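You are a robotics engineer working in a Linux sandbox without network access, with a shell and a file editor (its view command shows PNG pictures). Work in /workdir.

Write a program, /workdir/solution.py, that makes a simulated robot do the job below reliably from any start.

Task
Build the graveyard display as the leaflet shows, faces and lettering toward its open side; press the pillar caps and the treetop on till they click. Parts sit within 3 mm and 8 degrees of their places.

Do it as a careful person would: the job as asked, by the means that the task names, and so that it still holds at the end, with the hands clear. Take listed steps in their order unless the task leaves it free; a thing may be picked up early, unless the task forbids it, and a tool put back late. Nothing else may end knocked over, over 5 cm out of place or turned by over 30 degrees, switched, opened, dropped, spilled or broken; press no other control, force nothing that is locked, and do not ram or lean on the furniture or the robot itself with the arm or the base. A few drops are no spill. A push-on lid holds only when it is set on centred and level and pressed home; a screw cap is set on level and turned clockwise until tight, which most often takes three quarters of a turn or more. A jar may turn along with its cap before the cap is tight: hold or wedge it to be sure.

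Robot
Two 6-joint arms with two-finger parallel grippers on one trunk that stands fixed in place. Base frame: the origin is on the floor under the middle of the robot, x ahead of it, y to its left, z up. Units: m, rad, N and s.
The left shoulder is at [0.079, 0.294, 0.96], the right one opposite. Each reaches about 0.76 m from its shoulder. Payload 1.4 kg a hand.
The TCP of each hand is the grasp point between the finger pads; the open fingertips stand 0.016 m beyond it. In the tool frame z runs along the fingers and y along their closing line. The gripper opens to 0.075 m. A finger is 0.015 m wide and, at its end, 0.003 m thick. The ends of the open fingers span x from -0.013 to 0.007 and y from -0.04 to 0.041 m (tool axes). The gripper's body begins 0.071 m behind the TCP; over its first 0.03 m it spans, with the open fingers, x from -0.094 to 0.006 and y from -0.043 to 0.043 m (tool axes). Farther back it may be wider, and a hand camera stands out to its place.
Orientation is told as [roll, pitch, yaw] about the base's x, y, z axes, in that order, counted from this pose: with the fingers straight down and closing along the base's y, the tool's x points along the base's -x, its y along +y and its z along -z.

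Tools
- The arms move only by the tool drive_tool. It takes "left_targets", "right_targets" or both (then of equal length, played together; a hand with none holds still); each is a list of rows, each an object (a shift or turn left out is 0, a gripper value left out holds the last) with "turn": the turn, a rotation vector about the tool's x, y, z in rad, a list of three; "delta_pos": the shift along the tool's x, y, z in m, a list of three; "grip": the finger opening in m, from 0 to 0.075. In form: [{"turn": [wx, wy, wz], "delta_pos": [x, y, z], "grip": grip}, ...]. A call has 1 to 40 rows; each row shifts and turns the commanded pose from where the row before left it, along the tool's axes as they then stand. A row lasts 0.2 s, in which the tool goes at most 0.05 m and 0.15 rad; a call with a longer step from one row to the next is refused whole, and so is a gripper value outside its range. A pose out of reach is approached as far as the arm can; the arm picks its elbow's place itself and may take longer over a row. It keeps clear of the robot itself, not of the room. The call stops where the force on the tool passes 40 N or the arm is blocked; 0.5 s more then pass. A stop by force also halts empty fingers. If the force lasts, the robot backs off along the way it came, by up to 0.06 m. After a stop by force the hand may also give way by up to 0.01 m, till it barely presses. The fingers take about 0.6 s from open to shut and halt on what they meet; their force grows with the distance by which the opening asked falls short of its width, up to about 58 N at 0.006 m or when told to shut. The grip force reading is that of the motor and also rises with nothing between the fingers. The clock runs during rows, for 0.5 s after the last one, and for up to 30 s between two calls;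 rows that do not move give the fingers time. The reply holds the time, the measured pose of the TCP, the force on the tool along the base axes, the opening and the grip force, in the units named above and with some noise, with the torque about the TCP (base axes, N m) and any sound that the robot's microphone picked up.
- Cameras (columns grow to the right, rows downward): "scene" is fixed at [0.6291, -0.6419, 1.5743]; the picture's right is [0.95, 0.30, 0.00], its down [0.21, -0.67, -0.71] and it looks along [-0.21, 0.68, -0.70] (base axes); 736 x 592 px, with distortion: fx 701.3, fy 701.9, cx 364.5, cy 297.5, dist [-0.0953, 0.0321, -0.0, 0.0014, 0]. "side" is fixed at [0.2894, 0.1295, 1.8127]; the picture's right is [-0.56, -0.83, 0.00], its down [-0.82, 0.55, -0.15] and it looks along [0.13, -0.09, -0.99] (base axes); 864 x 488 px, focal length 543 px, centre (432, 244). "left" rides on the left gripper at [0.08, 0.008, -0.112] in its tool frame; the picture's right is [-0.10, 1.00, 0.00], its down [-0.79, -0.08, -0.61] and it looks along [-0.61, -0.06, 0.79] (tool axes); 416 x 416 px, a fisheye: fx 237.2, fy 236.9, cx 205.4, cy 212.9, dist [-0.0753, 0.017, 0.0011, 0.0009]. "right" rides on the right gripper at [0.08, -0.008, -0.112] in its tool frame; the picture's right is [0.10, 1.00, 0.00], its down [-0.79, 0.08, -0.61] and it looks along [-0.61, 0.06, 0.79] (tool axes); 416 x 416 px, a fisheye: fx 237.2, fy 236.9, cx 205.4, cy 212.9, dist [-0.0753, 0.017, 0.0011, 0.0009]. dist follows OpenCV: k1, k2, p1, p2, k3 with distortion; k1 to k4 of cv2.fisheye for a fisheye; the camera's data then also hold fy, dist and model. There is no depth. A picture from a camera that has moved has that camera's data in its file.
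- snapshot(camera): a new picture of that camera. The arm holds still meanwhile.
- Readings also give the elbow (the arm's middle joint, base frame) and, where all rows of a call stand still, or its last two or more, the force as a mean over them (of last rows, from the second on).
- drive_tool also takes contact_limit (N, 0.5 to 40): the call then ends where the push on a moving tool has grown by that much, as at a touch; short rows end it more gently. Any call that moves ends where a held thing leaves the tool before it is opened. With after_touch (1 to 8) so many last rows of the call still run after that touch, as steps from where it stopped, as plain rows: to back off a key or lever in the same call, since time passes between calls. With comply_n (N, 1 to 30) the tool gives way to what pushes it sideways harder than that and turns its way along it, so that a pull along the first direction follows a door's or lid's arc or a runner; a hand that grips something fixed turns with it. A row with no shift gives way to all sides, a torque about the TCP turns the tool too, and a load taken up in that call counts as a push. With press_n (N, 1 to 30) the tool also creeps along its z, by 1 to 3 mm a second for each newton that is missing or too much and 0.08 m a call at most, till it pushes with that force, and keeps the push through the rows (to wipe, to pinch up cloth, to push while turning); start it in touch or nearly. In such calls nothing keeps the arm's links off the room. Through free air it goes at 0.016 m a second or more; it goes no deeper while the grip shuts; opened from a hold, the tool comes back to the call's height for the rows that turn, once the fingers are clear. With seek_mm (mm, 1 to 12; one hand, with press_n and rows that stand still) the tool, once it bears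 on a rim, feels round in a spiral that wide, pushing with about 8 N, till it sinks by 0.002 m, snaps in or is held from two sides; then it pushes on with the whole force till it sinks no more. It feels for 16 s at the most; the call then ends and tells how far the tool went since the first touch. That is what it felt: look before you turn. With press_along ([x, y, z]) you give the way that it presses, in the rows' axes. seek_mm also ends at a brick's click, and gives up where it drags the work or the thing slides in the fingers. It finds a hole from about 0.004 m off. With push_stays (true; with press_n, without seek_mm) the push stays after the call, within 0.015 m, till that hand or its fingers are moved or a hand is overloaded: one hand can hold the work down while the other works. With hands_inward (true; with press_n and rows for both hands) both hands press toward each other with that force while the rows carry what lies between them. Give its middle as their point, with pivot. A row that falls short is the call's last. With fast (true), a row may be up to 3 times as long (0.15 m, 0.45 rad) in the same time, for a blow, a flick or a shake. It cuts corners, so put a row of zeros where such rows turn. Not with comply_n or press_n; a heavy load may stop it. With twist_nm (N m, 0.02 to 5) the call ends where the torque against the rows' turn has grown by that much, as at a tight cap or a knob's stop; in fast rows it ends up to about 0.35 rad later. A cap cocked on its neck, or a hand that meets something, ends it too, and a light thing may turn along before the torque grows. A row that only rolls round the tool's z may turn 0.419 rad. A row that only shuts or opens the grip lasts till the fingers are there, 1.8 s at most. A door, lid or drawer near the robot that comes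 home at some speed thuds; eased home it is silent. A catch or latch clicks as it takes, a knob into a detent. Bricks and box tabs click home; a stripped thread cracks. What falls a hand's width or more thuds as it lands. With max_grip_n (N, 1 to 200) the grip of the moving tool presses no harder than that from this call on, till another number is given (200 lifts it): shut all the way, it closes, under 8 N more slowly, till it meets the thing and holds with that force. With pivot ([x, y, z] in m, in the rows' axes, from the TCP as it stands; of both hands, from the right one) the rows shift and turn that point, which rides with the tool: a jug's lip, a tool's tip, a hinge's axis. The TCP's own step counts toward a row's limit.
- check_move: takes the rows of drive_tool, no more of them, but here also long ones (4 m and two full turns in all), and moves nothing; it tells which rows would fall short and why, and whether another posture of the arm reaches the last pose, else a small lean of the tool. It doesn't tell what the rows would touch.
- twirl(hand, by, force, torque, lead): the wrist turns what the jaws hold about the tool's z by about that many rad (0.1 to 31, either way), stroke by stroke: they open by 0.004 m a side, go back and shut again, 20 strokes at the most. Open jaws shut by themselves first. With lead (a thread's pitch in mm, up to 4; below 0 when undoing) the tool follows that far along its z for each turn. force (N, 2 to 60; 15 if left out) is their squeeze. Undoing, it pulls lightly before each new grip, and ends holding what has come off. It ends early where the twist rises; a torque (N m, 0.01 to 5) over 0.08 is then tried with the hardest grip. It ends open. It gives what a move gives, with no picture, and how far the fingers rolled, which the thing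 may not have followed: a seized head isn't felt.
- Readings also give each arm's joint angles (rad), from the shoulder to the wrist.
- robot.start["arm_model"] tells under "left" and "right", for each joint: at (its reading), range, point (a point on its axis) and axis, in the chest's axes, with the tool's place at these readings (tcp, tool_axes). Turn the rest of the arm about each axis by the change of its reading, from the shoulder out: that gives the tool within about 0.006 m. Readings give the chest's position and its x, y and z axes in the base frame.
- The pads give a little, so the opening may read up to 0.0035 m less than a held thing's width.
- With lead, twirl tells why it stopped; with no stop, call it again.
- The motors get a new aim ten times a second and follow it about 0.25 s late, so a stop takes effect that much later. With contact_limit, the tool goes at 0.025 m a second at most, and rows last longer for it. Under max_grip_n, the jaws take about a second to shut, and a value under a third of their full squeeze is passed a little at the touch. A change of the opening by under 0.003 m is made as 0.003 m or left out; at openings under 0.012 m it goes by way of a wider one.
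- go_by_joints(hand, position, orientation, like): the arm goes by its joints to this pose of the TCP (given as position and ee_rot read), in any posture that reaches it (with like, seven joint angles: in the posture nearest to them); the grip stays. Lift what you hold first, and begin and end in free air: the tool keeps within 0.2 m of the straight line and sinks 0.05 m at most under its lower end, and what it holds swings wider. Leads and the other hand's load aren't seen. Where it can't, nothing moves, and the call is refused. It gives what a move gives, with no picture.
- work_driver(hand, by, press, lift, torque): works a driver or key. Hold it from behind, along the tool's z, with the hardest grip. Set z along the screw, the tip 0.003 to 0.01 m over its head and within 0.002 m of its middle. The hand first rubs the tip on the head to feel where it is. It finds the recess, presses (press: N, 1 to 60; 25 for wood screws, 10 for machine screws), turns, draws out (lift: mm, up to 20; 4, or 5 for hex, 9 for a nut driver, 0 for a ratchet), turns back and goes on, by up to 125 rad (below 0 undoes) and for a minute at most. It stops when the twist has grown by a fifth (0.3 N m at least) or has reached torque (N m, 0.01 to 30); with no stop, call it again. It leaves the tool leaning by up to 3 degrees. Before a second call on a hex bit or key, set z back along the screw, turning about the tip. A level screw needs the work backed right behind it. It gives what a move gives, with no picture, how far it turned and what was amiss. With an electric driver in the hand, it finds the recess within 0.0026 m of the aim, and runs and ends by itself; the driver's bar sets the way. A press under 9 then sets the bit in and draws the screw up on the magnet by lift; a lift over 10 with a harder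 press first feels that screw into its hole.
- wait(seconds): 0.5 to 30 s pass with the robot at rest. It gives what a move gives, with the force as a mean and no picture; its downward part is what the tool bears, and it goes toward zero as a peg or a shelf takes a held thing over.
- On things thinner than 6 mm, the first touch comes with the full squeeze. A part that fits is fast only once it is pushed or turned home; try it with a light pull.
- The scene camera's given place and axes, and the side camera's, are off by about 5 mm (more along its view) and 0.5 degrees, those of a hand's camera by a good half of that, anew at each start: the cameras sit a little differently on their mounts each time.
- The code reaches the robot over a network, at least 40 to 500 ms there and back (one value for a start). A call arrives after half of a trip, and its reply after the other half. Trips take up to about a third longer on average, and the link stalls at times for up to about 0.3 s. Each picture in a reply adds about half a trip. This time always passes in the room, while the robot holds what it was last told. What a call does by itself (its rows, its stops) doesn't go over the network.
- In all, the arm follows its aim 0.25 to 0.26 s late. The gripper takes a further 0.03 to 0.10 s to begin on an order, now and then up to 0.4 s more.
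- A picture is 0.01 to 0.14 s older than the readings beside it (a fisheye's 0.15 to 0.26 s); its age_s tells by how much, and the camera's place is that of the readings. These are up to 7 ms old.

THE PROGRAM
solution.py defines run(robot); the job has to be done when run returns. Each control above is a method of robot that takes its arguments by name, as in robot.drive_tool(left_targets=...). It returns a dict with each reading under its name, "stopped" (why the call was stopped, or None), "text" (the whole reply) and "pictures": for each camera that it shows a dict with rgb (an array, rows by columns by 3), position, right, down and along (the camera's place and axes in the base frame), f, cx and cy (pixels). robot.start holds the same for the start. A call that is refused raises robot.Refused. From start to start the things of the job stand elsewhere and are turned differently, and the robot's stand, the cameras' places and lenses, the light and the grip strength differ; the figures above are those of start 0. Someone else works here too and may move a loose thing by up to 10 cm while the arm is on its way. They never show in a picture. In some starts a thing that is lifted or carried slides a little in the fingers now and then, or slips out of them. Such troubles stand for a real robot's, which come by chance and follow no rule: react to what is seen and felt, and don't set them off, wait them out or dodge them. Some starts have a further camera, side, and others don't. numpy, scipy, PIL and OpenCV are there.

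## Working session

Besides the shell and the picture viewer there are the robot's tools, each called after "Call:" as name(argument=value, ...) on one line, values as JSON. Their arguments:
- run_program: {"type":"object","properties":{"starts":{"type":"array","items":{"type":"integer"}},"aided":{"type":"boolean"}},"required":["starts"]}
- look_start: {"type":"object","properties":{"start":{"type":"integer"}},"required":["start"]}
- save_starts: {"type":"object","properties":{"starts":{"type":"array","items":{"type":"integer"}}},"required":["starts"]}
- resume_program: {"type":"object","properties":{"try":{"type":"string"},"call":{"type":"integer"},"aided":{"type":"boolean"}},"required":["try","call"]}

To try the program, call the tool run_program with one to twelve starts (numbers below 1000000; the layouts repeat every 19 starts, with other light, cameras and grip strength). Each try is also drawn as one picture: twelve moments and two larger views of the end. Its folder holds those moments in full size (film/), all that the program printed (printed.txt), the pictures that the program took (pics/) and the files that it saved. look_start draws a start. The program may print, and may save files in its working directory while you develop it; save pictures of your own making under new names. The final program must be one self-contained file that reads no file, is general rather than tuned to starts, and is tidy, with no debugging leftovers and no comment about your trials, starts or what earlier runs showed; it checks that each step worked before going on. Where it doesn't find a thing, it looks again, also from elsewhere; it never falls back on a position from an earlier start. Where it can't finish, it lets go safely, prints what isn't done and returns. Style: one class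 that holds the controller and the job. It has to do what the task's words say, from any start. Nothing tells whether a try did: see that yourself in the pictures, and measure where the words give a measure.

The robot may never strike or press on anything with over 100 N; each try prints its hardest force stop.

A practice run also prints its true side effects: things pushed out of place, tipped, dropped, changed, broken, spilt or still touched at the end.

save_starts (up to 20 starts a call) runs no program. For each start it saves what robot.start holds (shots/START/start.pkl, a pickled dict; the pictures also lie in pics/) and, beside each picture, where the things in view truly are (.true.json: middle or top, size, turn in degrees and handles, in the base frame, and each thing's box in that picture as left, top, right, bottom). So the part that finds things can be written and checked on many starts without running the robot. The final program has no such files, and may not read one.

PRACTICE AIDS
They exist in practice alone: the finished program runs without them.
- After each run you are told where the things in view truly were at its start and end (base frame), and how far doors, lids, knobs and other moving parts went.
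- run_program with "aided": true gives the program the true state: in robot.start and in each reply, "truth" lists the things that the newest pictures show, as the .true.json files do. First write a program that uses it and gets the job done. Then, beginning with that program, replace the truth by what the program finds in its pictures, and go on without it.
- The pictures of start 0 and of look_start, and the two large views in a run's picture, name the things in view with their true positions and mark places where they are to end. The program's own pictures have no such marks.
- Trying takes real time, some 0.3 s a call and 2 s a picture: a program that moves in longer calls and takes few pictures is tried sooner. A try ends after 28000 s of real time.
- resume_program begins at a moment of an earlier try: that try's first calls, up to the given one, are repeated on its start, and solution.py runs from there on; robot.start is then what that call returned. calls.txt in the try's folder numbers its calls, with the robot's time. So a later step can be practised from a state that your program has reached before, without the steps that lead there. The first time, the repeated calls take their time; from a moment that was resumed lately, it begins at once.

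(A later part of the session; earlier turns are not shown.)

```bash
cd /workdir; cat src/f_find.py
```

```text
    # ------------------------------------------------------------ finding things

    def survey(self):
        """Find the bench and everything on it, and learn the arms' flaws on the way."""
        for arm in self.arms:
            self.park(arm)
        views, need = [], None
        for arm in self.arms:
            views.append(self.overview(arm))
            self.find_leaflet(views)
            cells = self.ground(0.02)
            need = np.ones(len(cells))[:, None] * np.ones(len(SIDES)) if need is None else need
            views += islice(self.views_of(cells, need, [arm]), 7)
            self.find_leaflet(views)
            self.park(arm)
        for thing, share in self.discover(views, False):
            if thing.parent is None and share < 0.6:
                self.lose(thing)
        if any(thing.lost for thing in self.parts):
            self.discover(views, True)
        self.surveyed = True

    def overview(self, arm):
        """A view from high up in which the plinth and the bench are recognised."""
        for number, (bearing, tilt) in enumerate(((-40, 25), (-25, 35), (-55, 25), (-35, 10))):
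            place = arm_root(arm.side)[:3, 3] + rot_z(arm.side * bearing * DEG) @ (0.32, 0, 0.02)
            self.travel(arm, pose(place, hand_turn(arm.side * (bearing + 15) * DEG, tilt * DEG)), WIDE, 3)
            view = self.snapshot(arm)
            if number == 0:
                self.study_hand(view)
            if self.watch_plinth(view) and (not self.rack.lost or self.find_bench(view)):
                return self.observe(view, False)
        raise RuntimeError("the plinth and the bench are not in sight")

    def watch_plinth(self, view):
        """Track the plinth in a view or, if that is from high enough, look for it anew. Tells whether the view shows it."""
        height = view.pose[2, 3] - TABLE
        if not self.plinth.lost:
            expect(view, self.scene(view, self.parts + [self.plinth]))
            if self.in_sight(view, self.plinth) < 1500 or height < LOW_VIEW:
                return False
            self.loosen(self.plinth, (0.1, 0.1, 0, 0, 0, 0.05))
            if self.track(view, self.plinth, (5, 5, 0, 0, 0, 3)):
                return True
        if height < HIGH_VIEW:
            return False
        dots, self.plinth.lost = self.plinth.kind.dots, True
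        expect(view, self.scene(view, self.parts))
        grid = np.array([pose((x, y, TABLE)) for x in np.arange(0.24, 0.84, 0.03) for y in np.arange(-0.45, 0.5, 0.03)])
        starts = best_of([view], dots, grid, 1) @ FACE_SPINS[:18:6]
        place = best_of([view], dots, climb([view], dots, starts, sliding(25, 15), self.chance, 30), 1)
        place = best_of([view], dots, climb([view], dots, place @ FACE_SPINS[::18], tumbling(4, 2), self.chance, 40), 1)[0]
        gain, covered, _ = support([view], dots, place[None])[:, 0]
        if gain < 0.35 * covered or covered < 2500:
            return False
        self.reset(self.plinth, None, pose((*place[:2, 3], TABLE), rot_z(yaw_of(place))), (25, 25, 0, 0, 0, 4))
        self.plinth.lost = not self.track(view, self.plinth, (5, 5, 0, 0, 0, 3))
        return not self.plinth.lost

    def find_bench(self, view):
        """Find the table with its rack and stand, on which the plinth lies."""
        expect(view, self.scene(view))
        view.explained[:] = 0.5
        middle = self.where(self.plinth)[:3, 3]
        grid = np.array([pose(middle, rot_z(yaw * DEG)) @ pose((-x, -y, 0)) for yaw in range(-170, 0, 10)
                         for x in np.arange(0, 0.45, 0.03) for y in np.arange(-0.16, 0.06, 0.03)])
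        places = climb([view], LANDMARKS, best_of([view], LANDMARKS, grid, 6), sliding(15, 4), self.chance, 24)
        place = best_of([view], LANDMARKS, places, 1)
        gain, covered, _ = support([view], LANDMARKS, place)[:, 0]
        self.note("bench", place[0, :3, 3] * 1e3, yaw_of(place[0]) / DEG, gain, covered)
        if gain < 0.1 * covered:
            return False
        self.reset(self.rack, None, place[0], (5, 5, 0, 0, 0, 1.5))
        self.reset(self.stand, None, place[0] @ STAND_ON_BENCH, (6, 6, 0, 0, 0, 2))
        return True

    def find_leaflet(self, views):
        self.recall(views, [self.leaflet])
        starts = self.where(self.rack) @ np.array([pose((x, 0.095, 0)) for x in (0.14, 0.22)])
        places = climb(views, LEAFLET_FOOT, starts, sliding(20, 2), self.chance, 20, 10)
        self.reset(self.leaflet, None, best_of(views, LEAFLET_FOOT, places, 1)[0], (3, 3, 0, 0, 0, 1))

    def recall(self, views, without=()):
        """Bring earlier views up to date with what is known now."""
        for view in views:
            view.pose = self.where(self.rack) @ view.from_rack
            expect(view, self.scene(view, without))

    def observe(self, view, with_plinth=True):
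        """Learn from a view what it tells of the known things."""
        if with_plinth:
            self.watch_plinth(view)
        for holder in (self.rack, self.stand):
            self.adopt([view], self.seat_guesses([slot for slot in SLOTS if getattr(self, slot.base) is holder]))
            expect(view, self.scene(view, self.parts + [holder]))
            if self.in_sight(view, holder) > 1000:
                self.track(view, holder, (0, 0, 0, 0, 0, 0))
        self.notice_gaps(view)
        view.from_rack = self.relate(self.rack, view.arm.camera)[0]
        return view

    def ground(self, spacing):
        """A grid of points just above the table, the plinth, the rack and the stand."""
        grid = np.stack(np.meshgrid(np.arange(-0.122, 0.56, spacing), np.arange(-0.245, 0.245, spacing), [0], indexing="ij"), -1)
        points = apply(self.where(self.rack), grid.reshape(-1, 3))
        for holder in (self.plinth, self.rack, self.stand):
            body, local = holder.shape.solids[0].corners, apply(inverse(self.where(holder)), points)
            points[np.all(np.abs(local[:, :2]) < body.max(0)[:2], 1) & (not holder.lost), 2] = TABLE + body[:, 2].max()
        return points + Z * GROUND_RISE

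    def views_of(self, points, need, arms, near=0.22):
        """Yield views, each from where a camera sees most of the points from the sides that are still needed."""
        while True:
            options = [self.vantage(arm, points, need, near) for arm in arms]
            best = max(options, key=lambda option: option.worth * (1 if option.arm.parked else 1.3))
            if best.worth <= 0:
                return
            arm = best.arm
            need *= (1 - 0.85 * best.sights) * (1 - 0.4 * best.sights.max(1, keepdims=True))
            self.park(self.other(arm))
            self.travel(arm, best.tool, None if arm.held else WIDE, 3)
            yield self.observe(self.snapshot(arm))

    def vantage(self, arm, points, need, near):
        """The best of many random poses for an arm's camera."""
        count, chance = 1500, self.chance
        aims = points[chance.choice(len(points), count, p=need.sum(1) / need.sum())]
        bearings = np.arctan2(*(aims - arm.root.place[:3, 3]).T[1::-1]) + chance.normal(0, 0.9, count)
        angles = np.c_[bearings, -chance.uniform(-0.3, 0.9, count), chance.normal(0, 0.25, count)]
        tools = np.tile(np.eye(4), (count, 1, 1))
        tools[:, :3, :3] = Rotation.from_euler("ZYX", angles).as_matrix() @ DOWNWARD
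        rays = np.c_[chance.uniform(-0.5, 0.5, count), chance.uniform(-0.6, -0.1, count), np.ones(count)]
        rays *= (near * chance.uniform(0.7, 1.4, count) / np.linalg.norm(rays, axis=1))[:, None]
        tools[:, :3, 3] = aims - np.einsum("nij,nj->ni", tools[:, :3, :3], apply(arm.camera.place, rays))
        postures, strain = self.strain(arm, tools)
        lowest = TABLE + (0.095 if any(thing.lost for thing in self.things) else 0.04) + 0.05 * bool(arm.held)
        kept = np.flatnonzero((strain < 1.2) & (tools[:, 2, 3] > lowest))[:150]
        if len(kept):
            kept = kept[self.room_for(arm, postures[kept], WIDE, self.obstacles([arm.held]), False, horizon=0.03) > 0.022]
        if not len(kept):
            return Record(arm=arm, worth=0)
        blank, heights = self.blank_view(arm, np.eye(4), WIDE), self.heights([arm.held])
        blank.nearness = np.where(blank.usable, draw(arm.lens, [blank.hand], (0, 0, arm.lens.width, arm.lens.height), False)[0][0], 1e3).ravel()
        best = Record(arm=arm, worth=0)
        for tool in tools[kept]:
            camera = tool @ arm.camera.place
            _, distances, clear = glimpse(blank, apply(inverse(camera), points).T)
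            ways = (camera[:3, 3] - points) / distances[:, None]
            marks = points[:, None] + ways[:, None] * np.minimum(SIGHT_STEPS, distances[:, None])[..., None]
            clear &= np.all(heights[height_cells(marks)] < marks[..., 2], 1)
            sights = np.maximum(ways @ SIDES.T, 0) ** 3 * (clear * np.minimum(near / distances, 1) ** 2)[:, None]
            if np.sum(sights * need) > best.worth:
                best = Record(arm=arm, worth=np.sum(sights * need), tool=tool, sights=sights)
        return best

    def heights(self, without):
        """A map of how high the known things stand."""
        heights = np.zeros((HEIGHT_CELLS, HEIGHT_CELLS))
        for thing in self.things:
            if not thing.lost and thing not in without:
                points = apply(self.where(thing), thing.kind.points)
                np.maximum.at(heights, height_cells(points), points[:, 2])
        return heights

    def odd_sites(self, views, thorough):
        """Points of the ground over which the views show something that is not known: the middles of such spots, or all."""
        ground, totals = self.ground(0.003), 0
        points = np.vstack([ground, ground + Z * 0.025]) if thorough else ground
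        for view in views:
            panels = [Record(shape=thing.kind.bulk, place=inverse(view.pose) @ self.where(thing))
                      for thing in self.parts if thing.kind.name == "fence" and not thing.lost]
            barred = maximum_filter(draw(view.lens, panels, (0, 0, view.lens.width, view.lens.height), False)[1][0], 5).ravel()
            pixels, distances, clear = glimpse(view, apply(inverse(view.pose), points).T)
            vague = (barred[pixels] > 0) | (view.explained[pixels] == 0.75)
            weights = clear / np.maximum(distances, 0.2) ** 3
            totals = totals + weights * np.where(vague, [[0], [0.15]], [1 - view.explained[pixels], np.ones(len(points))])
        odd = (totals[0] > (0.6 if thorough else 0.8) * (totals[1] + 3)).reshape(1 + thorough, GROUND_COLUMNS, -1).any(0)
        odd = blurred(odd.astype(np.float32), 2.0)
        if not thorough:
            return thinned(ground[((odd == maximum_filter(odd, 5)) & (odd > 0.45)).ravel()], 0.008) - Z * GROUND_RISE
        ground, odd = ground.reshape(*odd.shape, 3)[::2, ::2].reshape(-1, 3), maximum_filter(odd, 5)[::2, ::2].ravel()
        return ground[[k for k in np.argsort(-odd)[:250] if odd[k] > 0.4]] - Z * GROUND_RISE

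    def missing(self, kind):
        return [thing for thing in self.parts if thing.kind is kind and thing.lost]

    def seat_guesses(self, seats):
        """Guesses that lost parts stand in those of the seats that are free."""
        guesses = []
        for seat in seats:
            base, kind = getattr(self, seat.base), seat.kind
            if self.missing(kind) and not base.lost and not self.occupant(seat) and all(name in self.seated for name in seat.on):
                spins = FACE_SPINS[::3] if kind.name in ("doll", "treetop") else FACE_SPINS[:1]
                guesses += [Record(kind=kind, place=self.seat_pose(seat) @ spin, weight=1.15, base=base,
                                   spreads=(0.4, 0.4, 1, 1.5, 1.5, 8 if len(spins) > 1 else 1)) for spin in spins]
        return guesses

    def occupant(self, seat):
        """The part that stands in or just over a seat, if any."""
        middle = apply(self.where(getattr(self, seat.base)), seat.place[:3, 3])
        for thing in self.parts:
            place = self.where(thing)
            if (thing.kind is seat.kind and not thing.lost and thing.parent not in self.arms
                    and norm((place[:3, 3] - middle) * [1, 1, 0.4]) < 0.008 and lean_of(place) < 30 * DEG):
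                return thing
        return None

    def site_guesses(self, views, kind, sites, ups):
        """Guesses that a part of this kind rests at one of the sites with one of these sides up (None for any)."""
        guesses, wanted = [], 4 + 3 * len(self.missing(kind))
        holders = self.obstacles([thing for thing in self.parts if thing not in self.seated.values()])
        for up in ups:
            upright = up is kind.rests[0]
            if up is None:
                turns = Rotation.random(150, random_state=self.chance).as_matrix()
            else:
                turns = [rot_z(yaw * DEG) @ turn(least_turn(up, Z)) for yaw in np.arange(0, 360 / (kind.turns if upright else 1), 22.5)]
            places = np.array([pose(site) for site in sites])[:, None] @ np.array([resting(kind.shape, r, 0, 0, 0) for r in turns])
            gains, covered, _ = support(views, kind.dots, places.reshape(-1, 4, 4)).reshape(3, len(sites), -1)
            scores = np.maximum(gains, 0) ** 2 / (covered + 1)
            chosen = [k for k in np.argsort(-scores.max(1))[:wanted] if scores[k].max() > 0]
            if chosen:
                size = max(4, 0.2 * kind.shape.radius / MM)
                starts = places[chosen, scores[chosen].argmax(1)]
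                ends = (climb(views, kind.dots, starts, tumbling(size, 14), self.chance, 40, 14) if up is None
                        else climb(views, kind.dots, starts, sliding(size, 12), self.chance))
                spreads = (3, 3, 3, 10, 10, 10) if up is None else (2, 2, 0.1, 0.1, 0.1, 6) if upright else (2, 2, 1, 6, 6, 6)
                ends = ends[clearance(carried(ends, kind.shape.middle[None]), np.zeros(1), holders) > -2 * MM]
                guesses += [Record(kind=kind, place=place, weight=0.7 if up is None else 1 if up is kind.usual else 0.8, base=None,
                                   spreads=spreads) for place in ends]
        return guesses

    def discover(self, views, thorough, any_way=False):
        """Give the lost parts the poses that account best for what the known scene leaves unexplained.

        A quick search thinks only of parts that rest as they usually do."""
        self.recall(views)
        self.adopt(views, self.seat_guesses(SLOTS))
        sites, guesses = self.odd_sites(views, thorough), self.seat_guesses(SEATS)
        for kind in KINDS.values():
            if self.missing(kind) and len(sites):
                guesses += self.site_guesses(views, kind, sites, kind.rests + [None] * any_way if thorough else [kind.usual])
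        return self.adopt(views, guesses)

    def adopt(self, views, guesses):
        """Accept the guesses that hold up, the best first. Gives the parts found, and how plainly each shows."""
        accepted = []
        for guess in guesses:
            guess.rated, guess.score = -1, np.inf
        while guesses:
            guess = guesses.pop(int(np.argmax([guess.score for guess in guesses])))
            kind, middle = guess.kind, apply(guess.place, guess.kind.shape.middle)
            if not self.missing(kind) or sum(other is kind and norm(middle - point) < 0.008 for other, point in self.mirages) > 1:
                continue
            if guess.rated < len(accepted):
                tables = [support([view], kind.dots, JITTERS @ guess.place) for view in views]
                guess.totals = sum(table[:, table[0].argmax()] for table in tables)
                guess.rated, guess.score = len(accepted), guess.weight * guess.totals[0]
                gain, covered, alike = guess.totals
                needed = kind.vivid * max(120, 0.2 * covered) if guess.base in (None, self.plinth) else 150 - min(covered, 130)
                guesses += [guess] * bool(gain > needed and alike > 0.45 * covered)
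                continue
            if guess.base is None:
                guess.place = best_turned(views, kind, guess.place, self.chance)
            thing = min(self.missing(kind), key=lambda thing: norm(self.where(thing)[:3, 3] - middle))
            self.reset(thing, guess.base, inverse(self.where(guess.base)) @ guess.place, guess.spreads)
            thing.faced = not kind.face
            self.note("found", thing, guess.totals)
            accepted.append((thing, guess.totals[0] / guess.totals[1] / kind.vivid))
            for view in views:
                expect(view, [Record(shape=kind.shape, place=inverse(view.pose) @ guess.place)], False)
                self.read_face(view, thing)
        return accepted

    def search(self, thing):
        """Look for a lost thing: first near where it was, then all over the bench."""
        thing.searches += 1
        cells = self.ground(0.02)
        distances = np.linalg.norm(cells[:, :2] - self.where(thing)[:2, 3], axis=1)
        need = np.exp(-0.5 * (distances / (0.06 * thing.searches ** 1.5)) ** 2)[:, None] * np.ones(len(SIDES)) + 1e-4
        views = []
        for view in islice(self.views_of(cells, need, self.arms), 1 + 2 * thing.searches):
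            views.append(view)
            if not thing.lost:
                break
        if not self.plinth.lost:
            self.discover(views, True, thing.searches > 1)

    def read_face(self, view, thing):
        """Gather what a view tells of where a thing's face is."""
        if not thing.faced:
            thing.signs += np.max([face_evidence(view, thing.kind, shifted(self.where(thing), Z * rise) @ FACE_SPINS)
                                   for rise in (-2 * MM, 0, 2 * MM)], 0)

    def inspect(self, thing):
        """Look at a thing from several sides, turning its model's face to where it most likely is, until that is plain."""
        middle = apply(self.where(thing), thing.shape.middle)
        options = np.arange(0, len(FACE_SPINS), 1 if thing.kind.name == "ghost" else len(FACE_SPINS) // 2)
        need = 0.4 + np.maximum(-SIDES @ self.where(thing)[:3, 1], 0)[None]
        for view in islice(self.views_of((middle + Z * 0.02)[None], need, self.arms, 0.17), 4):
            if self.screened(view, thing):
                continue
            self.find_again(view, thing, (6, 6, 0.3, 0.5, 0.5, 10))
            expect(view, self.scene(view))
            self.read_face(view, thing)
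            best = options[blurred(np.tile(thing.signs, 3)[None], 1.0)[0, len(FACE_SPINS) + options].argmax()]
            thing.place, thing.signs = thing.place @ FACE_SPINS[best], np.roll(thing.signs, -best)
            rivals = thing.signs[options[np.abs(wrap(options, len(FACE_SPINS))) > 9]]
            self.note("signs", thing.kind.name, best * 5, thing.signs[0], rivals.max())
            if thing.signs[0] > rivals.max() + 0.35 and (len(options) == 2 or thing.signs[0] > 0.3):
                self.loosen(thing, (0.3, 0.3, 0, 0, 0, 6))
                thing.faced = self.track(view, thing, (2, 2, 0.3, 0.5, 0.5, 10))
                self.note("faced", thing.kind.name, yaw_of(self.where(thing)) / DEG)
                return

    def find_again(self, view, thing, slack):
        """Track a thing that the view must show, unless something is in the way."""
        if thing.lost or not (self.screened(view, thing) or self.track(view, thing, slack)):
            self.mirages.append((thing.kind, apply(self.where(thing), thing.shape.middle)))
            self.lose(thing)
            raise RuntimeError(f"the {thing.kind.name} is not where it was")
```

```bash
cd /workdir; cat src/g_plan.py
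```

```text
    # ------------------------------------------------------------ planning

    def obstacles(self, without=()):
        """All that an arm must keep clear of, but for the table's top and the other arm.

        The more often the task in hand has failed, the closer the hand may come; it may even brush the kit's own parts."""
        leeway = min(self.busy.failures if self.busy else 0, 5) * 0.5 * MM
        out, margin = [make_obstacle(BEAM, np.eye(4), 0.01 - 4 * leeway)], max(5 * MM - 6 * leeway, 0)
        if not self.rack.lost:
            out.append(make_obstacle(FURNITURE, self.where(self.rack), margin))
        return out + [make_obstacle(thing.kind.bulk, self.where(thing), margin if thing is self.leaflet else -leeway)
                      for thing in self.things if thing not in without and not thing.lost]

    def other(self, arm):
        return self.arms[arm is self.arms[0]]

    def arm_obstacle(self, arm, posture, gap, margin):
        middles, radii = self.arm_balls(arm, posture[None], gap, False)
        corners = middles[:, 0].T[:, None] + radii[:, None, None] * np.vstack([np.eye(3), -np.eye(3)])
        return make_obstacle(model([solid(corners.reshape(-1, 3) / MM, "hand")]), np.eye(4), margin)

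    @staticmethod
    def posture(arm):
        return arm.angles + flaw_table(arm.side, arm.angles, arm.way) @ arm.flaws

    @staticmethod
    def arm_balls(arm, postures, gap, fine, load=None):
        frames = arm.root.place @ arm_frames(arm.side, postures)
        groups = LINK_BALLS + [(6, hand_balls([arm.side], gap, fine))]
        if load is not None:
            groups.append((6, np.c_[load, np.zeros(len(load))]))
        return (np.concatenate([carried(frames[:, link], balls) for link, balls in groups], 2),
                np.concatenate([balls[:, 3] for _, balls in groups]).astype(np.float32))

    def room_for(self, arm, postures, gap, obstacles, fine=True, load=None, horizon=0.012):
        """The room that the arm has in each posture. The fingertips may come closer to the table than to things."""
        middles, radii = self.arm_balls(arm, postures, gap, fine, load)
        heights = middles[2] - radii - TABLE
        over_table = np.where((radii > 0) | (not fine), heights, np.minimum(3 * heights + MM, heights + 6 * MM)).min(1)
        from_root = (np.hypot(*(middles[:2, :, 13:] - arm.root.place[:2, 3, None, None])) - radii[13:] - 0.085).min(1)
        return np.min([over_table, from_root, clearance(middles, radii, obstacles, horizon)], 0)

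    @staticmethod
    def strain(arm, tools):
        """Postures for tool poses, and a cost that grows without bound toward the ends of the arm's range."""
        postures, spare = solve_arm(arm.side, inverse(arm.root.place) @ tools)
        margin = np.minimum(postures - JOINT_LOW - np.maximum(arm.flaws[6:12], 0),
                            JOINT_HIGH - postures + np.minimum(arm.flaws[6:12], 0)).min(-1)
        with np.errstate(divide="ignore"):
            slack = np.maximum(spare - 0.3 * MM, 0)
            return postures, 0.05 / np.maximum(margin - 0.03, 0) + 0.08 / np.sqrt(slack) + (7 * MM / (slack + MM)) ** 2

    def stance(self, thing):
        """The pose by which a thing is taken: a panel that leans in the rack counts as upright under its top."""
        place = self.where(thing)
        return turned_about(place, apply(place, Z * 0.039), least_turn(place[:3, 2], Z)) if thing.parent is self.rack else place

    def grasps_for(self, thing):
        grasps, arm = grasp_table(thing.kind), thing.parent
        return with_hold(grasps, inverse(thing.place), arm.gap + MM, arm.pinch) if arm in self.arms else grasps

    def odd_grasps(self, thing):
        """The usual pinches, and more that are made up from random attitudes in which the hand gets to the thing."""
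        place, chance, count, kind, usual = self.stance(thing), self.chance, 20000, thing.kind, grasp_table(thing.kind)
        families = [([tool] * 2, width, spot) for tool, width, spot in zip(usual.tools[:, 0], usual.widths, usual.spots)]
        obstacles, tools = self.obstacles([thing]), np.tile(np.eye(4), (count, 1, 1))
        pinches = list(product(kind.pinches, pad_spots(kind)[::2]))
        for arm, level in product(self.arms, (False, True)):
            outward = place[:3, 3] - arm.root.place[:3, 3]
            if level:
                angles = chance.normal((0, -1.28, 0), (0.2, 0.08, 0.15), (count, 3))
            else:
                angles = np.c_[chance.normal(size=count) * chance.choice([0.3, 1.3], count), -chance.uniform(-0.3, 1.5, count),
                               chance.uniform(-2, 2, count) * chance.choice([0.3, 1], count)]
            angles[:, 0] += np.arctan2(outward[1], outward[0])
            tools[:, :3, :3] = place[:3, :3].T @ Rotation.from_euler("ZYZ", angles).as_matrix() @ DOWNWARD
            for (middle, yaw, width), spot in product(kind.tips, [PAD_EDGE]) if level else pinches:
                middle, gaps = np.multiply(middle, MM), np.full(count, width * MM + OPENING)
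                tools[:, :3, 3] = middle - tools[:, :3, :3] @ spot
                lines = settled_lines(kind, yaw, tools[:, :3, 1])
                postures, strain = self.strain(arm, place @ tools)
                kept = np.flatnonzero((np.sum(lines * tools[:, :3, 1], 1) > np.cos((14 if kind.rights or level else 38) * DEG))
                                      & ((tools[:, 2, 0] < -0.85) | (not level)) & (strain < 30)
                                      & (lowest_of_hand(place @ tools, gaps) > TABLE))[:700]
                if len(kept):
                    for k in kept[self.room_for(arm, postures[kept], gaps[0], obstacles, False) > MM][:400 // len(kind.pinches)]:
                        settled = turned_about(tools[k], middle, least_turn(tools[k, :3, 1], lines[k]))
                        families.append(([settled, tools[k].copy()], width * MM, spot))
        return make_grasps(kind, families)

    def make_station(self, grasps, place, care=1.0, extra=0.0, source=False, seat=None):
        """A pose at which a thing is taken up or put down, with hopeful costs of all grasps of both arms there."""
        tools = place @ grasps.tools
        slant = np.abs((place @ grasps.held)[..., 2, 1])
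        hopeful = (slant < (0.3 if seat and not source else 0.65)) & (tools[..., 2, 2] < -0.15) & (source | ~grasps.leaning)
        tools = tools[hopeful]
        shared = ((grasps.costs + extra + 12 * slant)[hopeful] + care * 2.5 * (1 + tools[:, 2, 2])
                  + np.where(lowest_of_hand(tools, grasps.openings[hopeful]) < TABLE, np.inf, 0))
        if seat and not source:
            shared += 5 * (tools[:, 2] @ CAMERA_MOUNTS[1][:, 3] + seat.depth + 0.007 < TABLE + LOW_VIEW)
        if seat and seat.name == "treetop" and not source:
            shared += 5 * (np.linalg.norm(tools[:, :2] @ CAMERA_MOUNTS[1][:, 3] - place[:2, 3], axis=1) < 0.025)
        if seat and seat.kind.name == "cap" and not source:
            overhang = np.linalg.norm(tools[:, :2] @ (-0.044, 0, -0.24, 1) - place[:2, 3], axis=1)
            shared += np.where(overhang < 0.08, (overhang / 0.06) ** 4, np.inf)
        costs = np.full((2,) + hopeful.shape, np.inf, np.float32)
        for row, arm in zip(costs, self.arms):
            row[hopeful] = shared + care * self.strain(arm, tools)[1]
        return Record(place=place, costs=costs, checked=np.isinf(costs), best=costs.min(2), settles=None, seat=seat,
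                      rise=max(STAND_OFF, seat.depth + HOVER) if seat else STAND_OFF)

    def source_station(self, thing, grasps):
        """The station at which a thing is now. After failures chance has a say in the grasp."""
        seat = next((seat for seat in SEATS if seat.kind is thing.kind and self.occupant(seat) is thing), None)
        whims = self.chance.exponential(0.6 * thing.failures, (len(grasps.costs), 1))
        station = self.make_station(grasps, self.stance(thing), 0.5, whims, True, seat)
        for index, arm in enumerate(self.arms):
            if arm.held is thing:
                station.costs[:], station.checked[:] = np.inf, True
                station.costs[index, 0, 0] = 0
                station.best = station.costs.min(2)
        return station

    def check_station(self, station, grasps, index, beyond, obstacles):
        """Replace the most promising hopeful costs of one arm at a station by true ones."""
        arm = self.arms[index]
        promise = np.where(station.checked[index], np.inf, station.costs[index] + beyond[:, None]).ravel()
        chosen = np.argsort(promise)[:40]
        families, variants = np.unravel_index(chosen[np.isfinite(promise[chosen])], grasps.costs.shape)
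        for opening in np.unique(grasps.openings[families, variants]):
            at = tuple(k[grasps.openings[families, variants] == opening] for k in (families, variants))
            ways = approaches(station.place @ grasps.tools[at], station.rise)
            postures, strain = self.strain(arm, ways)
            room = self.room_for(arm, postures.reshape(-1, 6), opening, obstacles).reshape(len(ways), -1).min(0)
            with np.errstate(divide="ignore"):
                station.costs[index][at] += 3 * MM / np.maximum(room - 0.7 * MM, 0) - 0.26 + 0.2 * (strain.max(0) - strain[0])
            station.checked[index][at] = True
        station.best = station.costs.min(2)

    def free_spots(self, thing, obstacles):
        """Roomy spots on the table: one near each arm and one between them."""
        grid = np.stack(np.meshgrid(np.arange(-0.08, 0.48, 0.01), np.arange(-0.205, 0.05, 0.01), [0.008]), -1)
        points = apply(self.where(self.rack), grid.reshape(-1, 3))
        room = clearance(points.T[..., None], np.zeros(1), obstacles + self.reserved, 0.07) - thing.shape.radius
        spots = []
        for wish in ((0.42, 0.2), (0.42, -0.2), (0.38, 0.0)):
            score = np.where(room > 0.008, room - 0.2 * np.linalg.norm(points[:, :2] - wish, axis=1), -np.inf)
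            for spot in spots:
                score[np.linalg.norm(points[:, :2] - spot, axis=1) < 0.05] = -np.inf
            if np.isfinite(score.max()):
                spots.append(points[score.argmax(), :2])
        return spots

    def stopovers(self, thing, grasps, obstacles):
        """Stations where the thing can be set down and taken anew: on the table or, for a fence, in the rack."""
        kind, stations = thing.kind, []
        if kind.name == "fence":
            return [self.make_station(grasps, self.seat_pose(slot), seat=slot) for slot in SLOTS
                    if slot.kind is kind and not self.occupant(slot)]
        now, held = self.where(thing)[2, :3], thing.parent in self.arms
        ups = [Z] + (kind.rests[1:] if held or now[2] < -0.5 else [now] if now[2] < 0.9 else [])
        for x, y in self.free_spots(thing, obstacles):
            for up in ups:
                for yaw in np.arange(0, 360 / kind.turns if up is Z else 360, 30) * DEG:
                    place = resting(thing.shape, rot_z(yaw) @ turn(least_turn(up, Z)), x, y)
                    stations.append(self.make_station(grasps, place, 0.5, 3.0 * (kind.name == "cross") if up is Z else 0.5))
                if up is Z and now[2] < 0.5 and kind.rights:
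                    upright = stations[-1]
                    for yaw in np.arange(0, 360, 30) * DEG:
                        for lean in np.array([X, Y][:1 if kind.turns == ROUND else 2]) * kind.rights * DEG:
                            stations.append(self.make_station(grasps, resting(thing.shape, rot_z(yaw) @ turn(lean), x, y), 0.5, 1.0))
                            stations[-1].settles = upright
        return stations

    def plan(self, things, goals=None, seat=None, ignored=()):
        """The first move of the cheapest way to bring one of the things to a goal pose or else to any free spot."""
        moves = []
        for indirect, odd, enough in ((False, False, 7), (True, False, 14), (True, True, 0)):
            for thing in things:
                if odd and thing.parent in self.arms:
                    continue
                grasps = self.odd_grasps(thing) if odd else self.grasps_for(thing)
                stops = self.stopovers(thing, grasps, self.obstacles([thing])) if indirect or goals is None else []
                ends = stops if goals is None else [self.make_station(grasps, goal, seat=seat) for goal in goals]
                move = ends and self.cheapest(grasps, self.source_station(thing, grasps), stops * indirect, ends,
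                                              self.obstacles([thing, *ignored]))
                if move:
                    move.thing = thing
                    moves.append(move)
            if min((move.cost for move in moves), default=np.inf) < enough + 7 * (goals is None):
                break
        return min(moves, key=lambda move: move.cost, default=None)

    def make_room(self, things, goals, seat):
        """A move that takes a loose part out of the way of the hand that is to fetch one of the things."""
        ends = np.array([self.where(things[0])] + ([self.seat_pose(seat)] if seat else []))[:, :3, 3]
        loose = [thing for thing in self.parts if not thing.lost and thing not in [*things, *self.seated.values()]]
        loose.sort(key=lambda thing: np.linalg.norm(ends - self.where(thing)[:3, 3], axis=1).min())
        for count in (1, 2, 4, 8):
            move = self.plan(things, goals, seat, loose[:count])
            if move:
                postures = self.strain(move.arm, approaches(np.array([self.stance(move.thing) @ move.grasp, move.tool]), move.lift))[0]
                blockers = [thing for thing in loose[:count] if self.room_for(move.arm, postures.reshape(-1, 6), move.opening, [
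                    make_obstacle(thing.kind.bulk, self.where(thing))]).min() < 2 * MM]
                self.reserved += [self.arm_obstacle(move.arm, posture, move.opening, 0.01) for posture in postures[0]]
                return self.plan(blockers) if blockers else move
        return None

    def any_way_down(self, thing):
        """A move that lays a held thing on the table in whatever attitude leaves it least far to fall."""
        arm, obstacles, count, moves = thing.parent, self.obstacles([thing]), 6000, []
        tools, gaps = np.tile(np.eye(4), (count, 1, 1)), np.full(count, arm.gap + OPENING)
        tools[:, :3, :3] = Rotation.random(count, random_state=self.chance).as_matrix()
        places = tools @ thing.place
        lowest = np.minimum((places[:, 2, :3] @ thing.shape.corners.T).min(1) + places[:, 2, 3], lowest_of_hand(tools, gaps) - 2 * MM)
        middles = places[:, :3] @ np.r_[thing.shape.middle, 1]
        for x, y in self.free_spots(thing, obstacles):
            tools[:, :3, 3] = np.c_[x - middles[:, 0], y - middles[:, 1], TABLE - lowest]
            postures, strain = self.strain(arm, approaches(tools, STAND_OFF))
            costs = strain.max(0) + 200 * (middles[:, 2] - lowest) + 2 * tools[:, 2, 2]
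            for k in np.argsort(costs)[:30]:
                if np.isfinite(costs[k]) and self.room_for(arm, postures[:, k], gaps[0], obstacles).min() > 2 * MM:
                    moves.append(Record(arm=arm, thing=thing, cost=costs[k], seat=None, tool=tools[k].copy(), width=arm.gap,
                                        held=inverse(thing.place)))
        return min(moves, key=lambda move: move.cost, default=None)

    def cheapest(self, grasps, source, stops, ends, obstacles):
        for _ in range(60):
            layers = [(ends, np.zeros(len(ends)))]
            onward = [np.min([end.best for end in ends], 0)]
            for _ in range(3 if stops else 0):
                layers.append((stops, np.array([((stop.settles or stop).best + onward[-1]).min() + 2 for stop in stops])))
                onward.append(np.min([stop.best + value for stop, value in zip(*layers[-1])], 0))
            totals = [(source.best + cost).min() for cost in onward]
            if not np.isfinite(min(totals)):
                return None
            station, moves, sure = source, [], True
            for level in range(int(np.argmin(totals)), -1, -1):
                index, family = np.unravel_index((station.best + onward[level]).argmin(), station.best.shape)
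                stations, values = layers[level]
                target = stations[np.argmin([other.best[index, family] for other in stations] + values)]
                taking, putting = (s.costs[index, family].argmin() for s in (station, target))
                move = make_move(self.arms[index], grasps, family, taking)
                move.cost, move.lift, move.seat = min(totals), station.rise, target.seat
                move.tool = target.place @ grasps.tools[family, putting]
                moves.append(move)
                for one, variant, beyond in ((station, taking, onward[level]), (target, putting, station.best)):
                    if not one.checked[index, family, variant]:
                        sure = False
                        self.check_station(one, grasps, index, beyond[index], obstacles)
                station = target.settles or target
            if sure:
                return moves[0]
        return None

    def waypoints(self, arm, ends):
        """Random postures to pass through between two others, with the hand drawn back, up and in."""
        share, lift, fold = self.chance.random((3, 130, 1))
        nodes = ends[0] + np.clip(2 * share - 0.5, 0, 1) * (ends[1] - ends[0])
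        tools = arm_frames(arm.side, nodes[:60])[:, 6]
        inward = -tools[:, :3, 3] * [1, 1, 0] / np.linalg.norm(tools[:, :2, 3], axis=1, keepdims=True)
        back, rise, drawn = self.chance.random((3, 60, 1)) ** 2
        tools[:, :3, 3] += 0.14 * rise * Z + 0.16 * drawn * inward - 0.06 * back * tools[:, :3, 2]
        nodes += lift ** 2 * [0, -0.9, 0, 0, 0, 0] + (1.3 * fold - 0.3) * lift * [0, -0.4, 0.9, -0.6, 0, 0]
        nodes[:60] = solve_arm(arm.side, tools)[0]
        nodes[100:] += self.chance.normal(size=(30, 6)) * [0.2, 0.1, 0.1, 0.3, 0.3, 0.4]
        return np.clip(nodes, JOINT_LOW + 0.12, JOINT_HIGH - 0.12)

    def route(self, arm, goal, gap, strictness):
        """Postures that lead to the goal posture clear of everything, or None."""
        ends, other = np.array([self.posture(arm), goal]), self.other(arm)
        obstacles = self.obstacles([arm.held]) + [self.arm_obstacle(other, self.posture(other), other.gap, 0.03)]
        load = apply(arm.held.place, arm.held.kind.points) if arm.held else None
        weights = np.array([0.5, 0.5, 0.4, 0.25, 0.2, 0.08])

        def room_at(postures, late):
            """The room in each posture, with the fingers as they are now or, late on the way, as they are to be."""
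            room = np.zeros(len(postures))
            for chosen, width in ((~late, arm.gap), (late, gap)):
                if chosen.any():
                    room[chosen] = self.room_for(arm, postures[chosen], width, obstacles, False, load, 0.03)
            return room

        def lack(postures):
            """How much of the wanted room each posture lacks; no end of it where there is too little."""
            distances = np.linalg.norm((postures[:, None] - ends) * weights, axis=-1)
            wanted = np.minimum(0.028, (at_ends + 0.35 * distances).min(1))
            room = room_at(postures, distances[:, 1] < distances[:, 0])
            return np.where(room < np.minimum(strictness * wanted, wanted) - 2.5 * MM, 100, np.maximum(wanted - room, 0))

        at_ends = room_at(ends, np.array([False, True]))
        nodes = self.waypoints(arm, ends)
        nodes = np.vstack([ends, nodes[lack(nodes) < 0.03 * (1 - strictness)]])
        lengths = np.linalg.norm((nodes[:, None] - nodes) * weights, axis=-1)
        costs, unchecked = lengths + 0.04, np.ones(lengths.shape, bool)
        for tries in range(100):
            total, before = shortest_path(costs + 0.01 * tries * unchecked, indices=1, return_predecessors=True)
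            if total[0] > 100:
                return None
            path = [0]
            while path[-1] != 1:
                path.append(before[path[-1]])
            legs = [leg for leg in zip(path, path[1:]) if unchecked[leg]]
            if not legs:
                return nodes[path]
            for a, b in legs:
                postures = np.linspace(nodes[a], nodes[b], int(lengths[a, b] / 0.012) + 2)
                costs[a, b] = costs[b, a] = costs[a, b] + 15 * lack(postures).max()
                unchecked[a, b] = unchecked[b, a] = False
        return None
```

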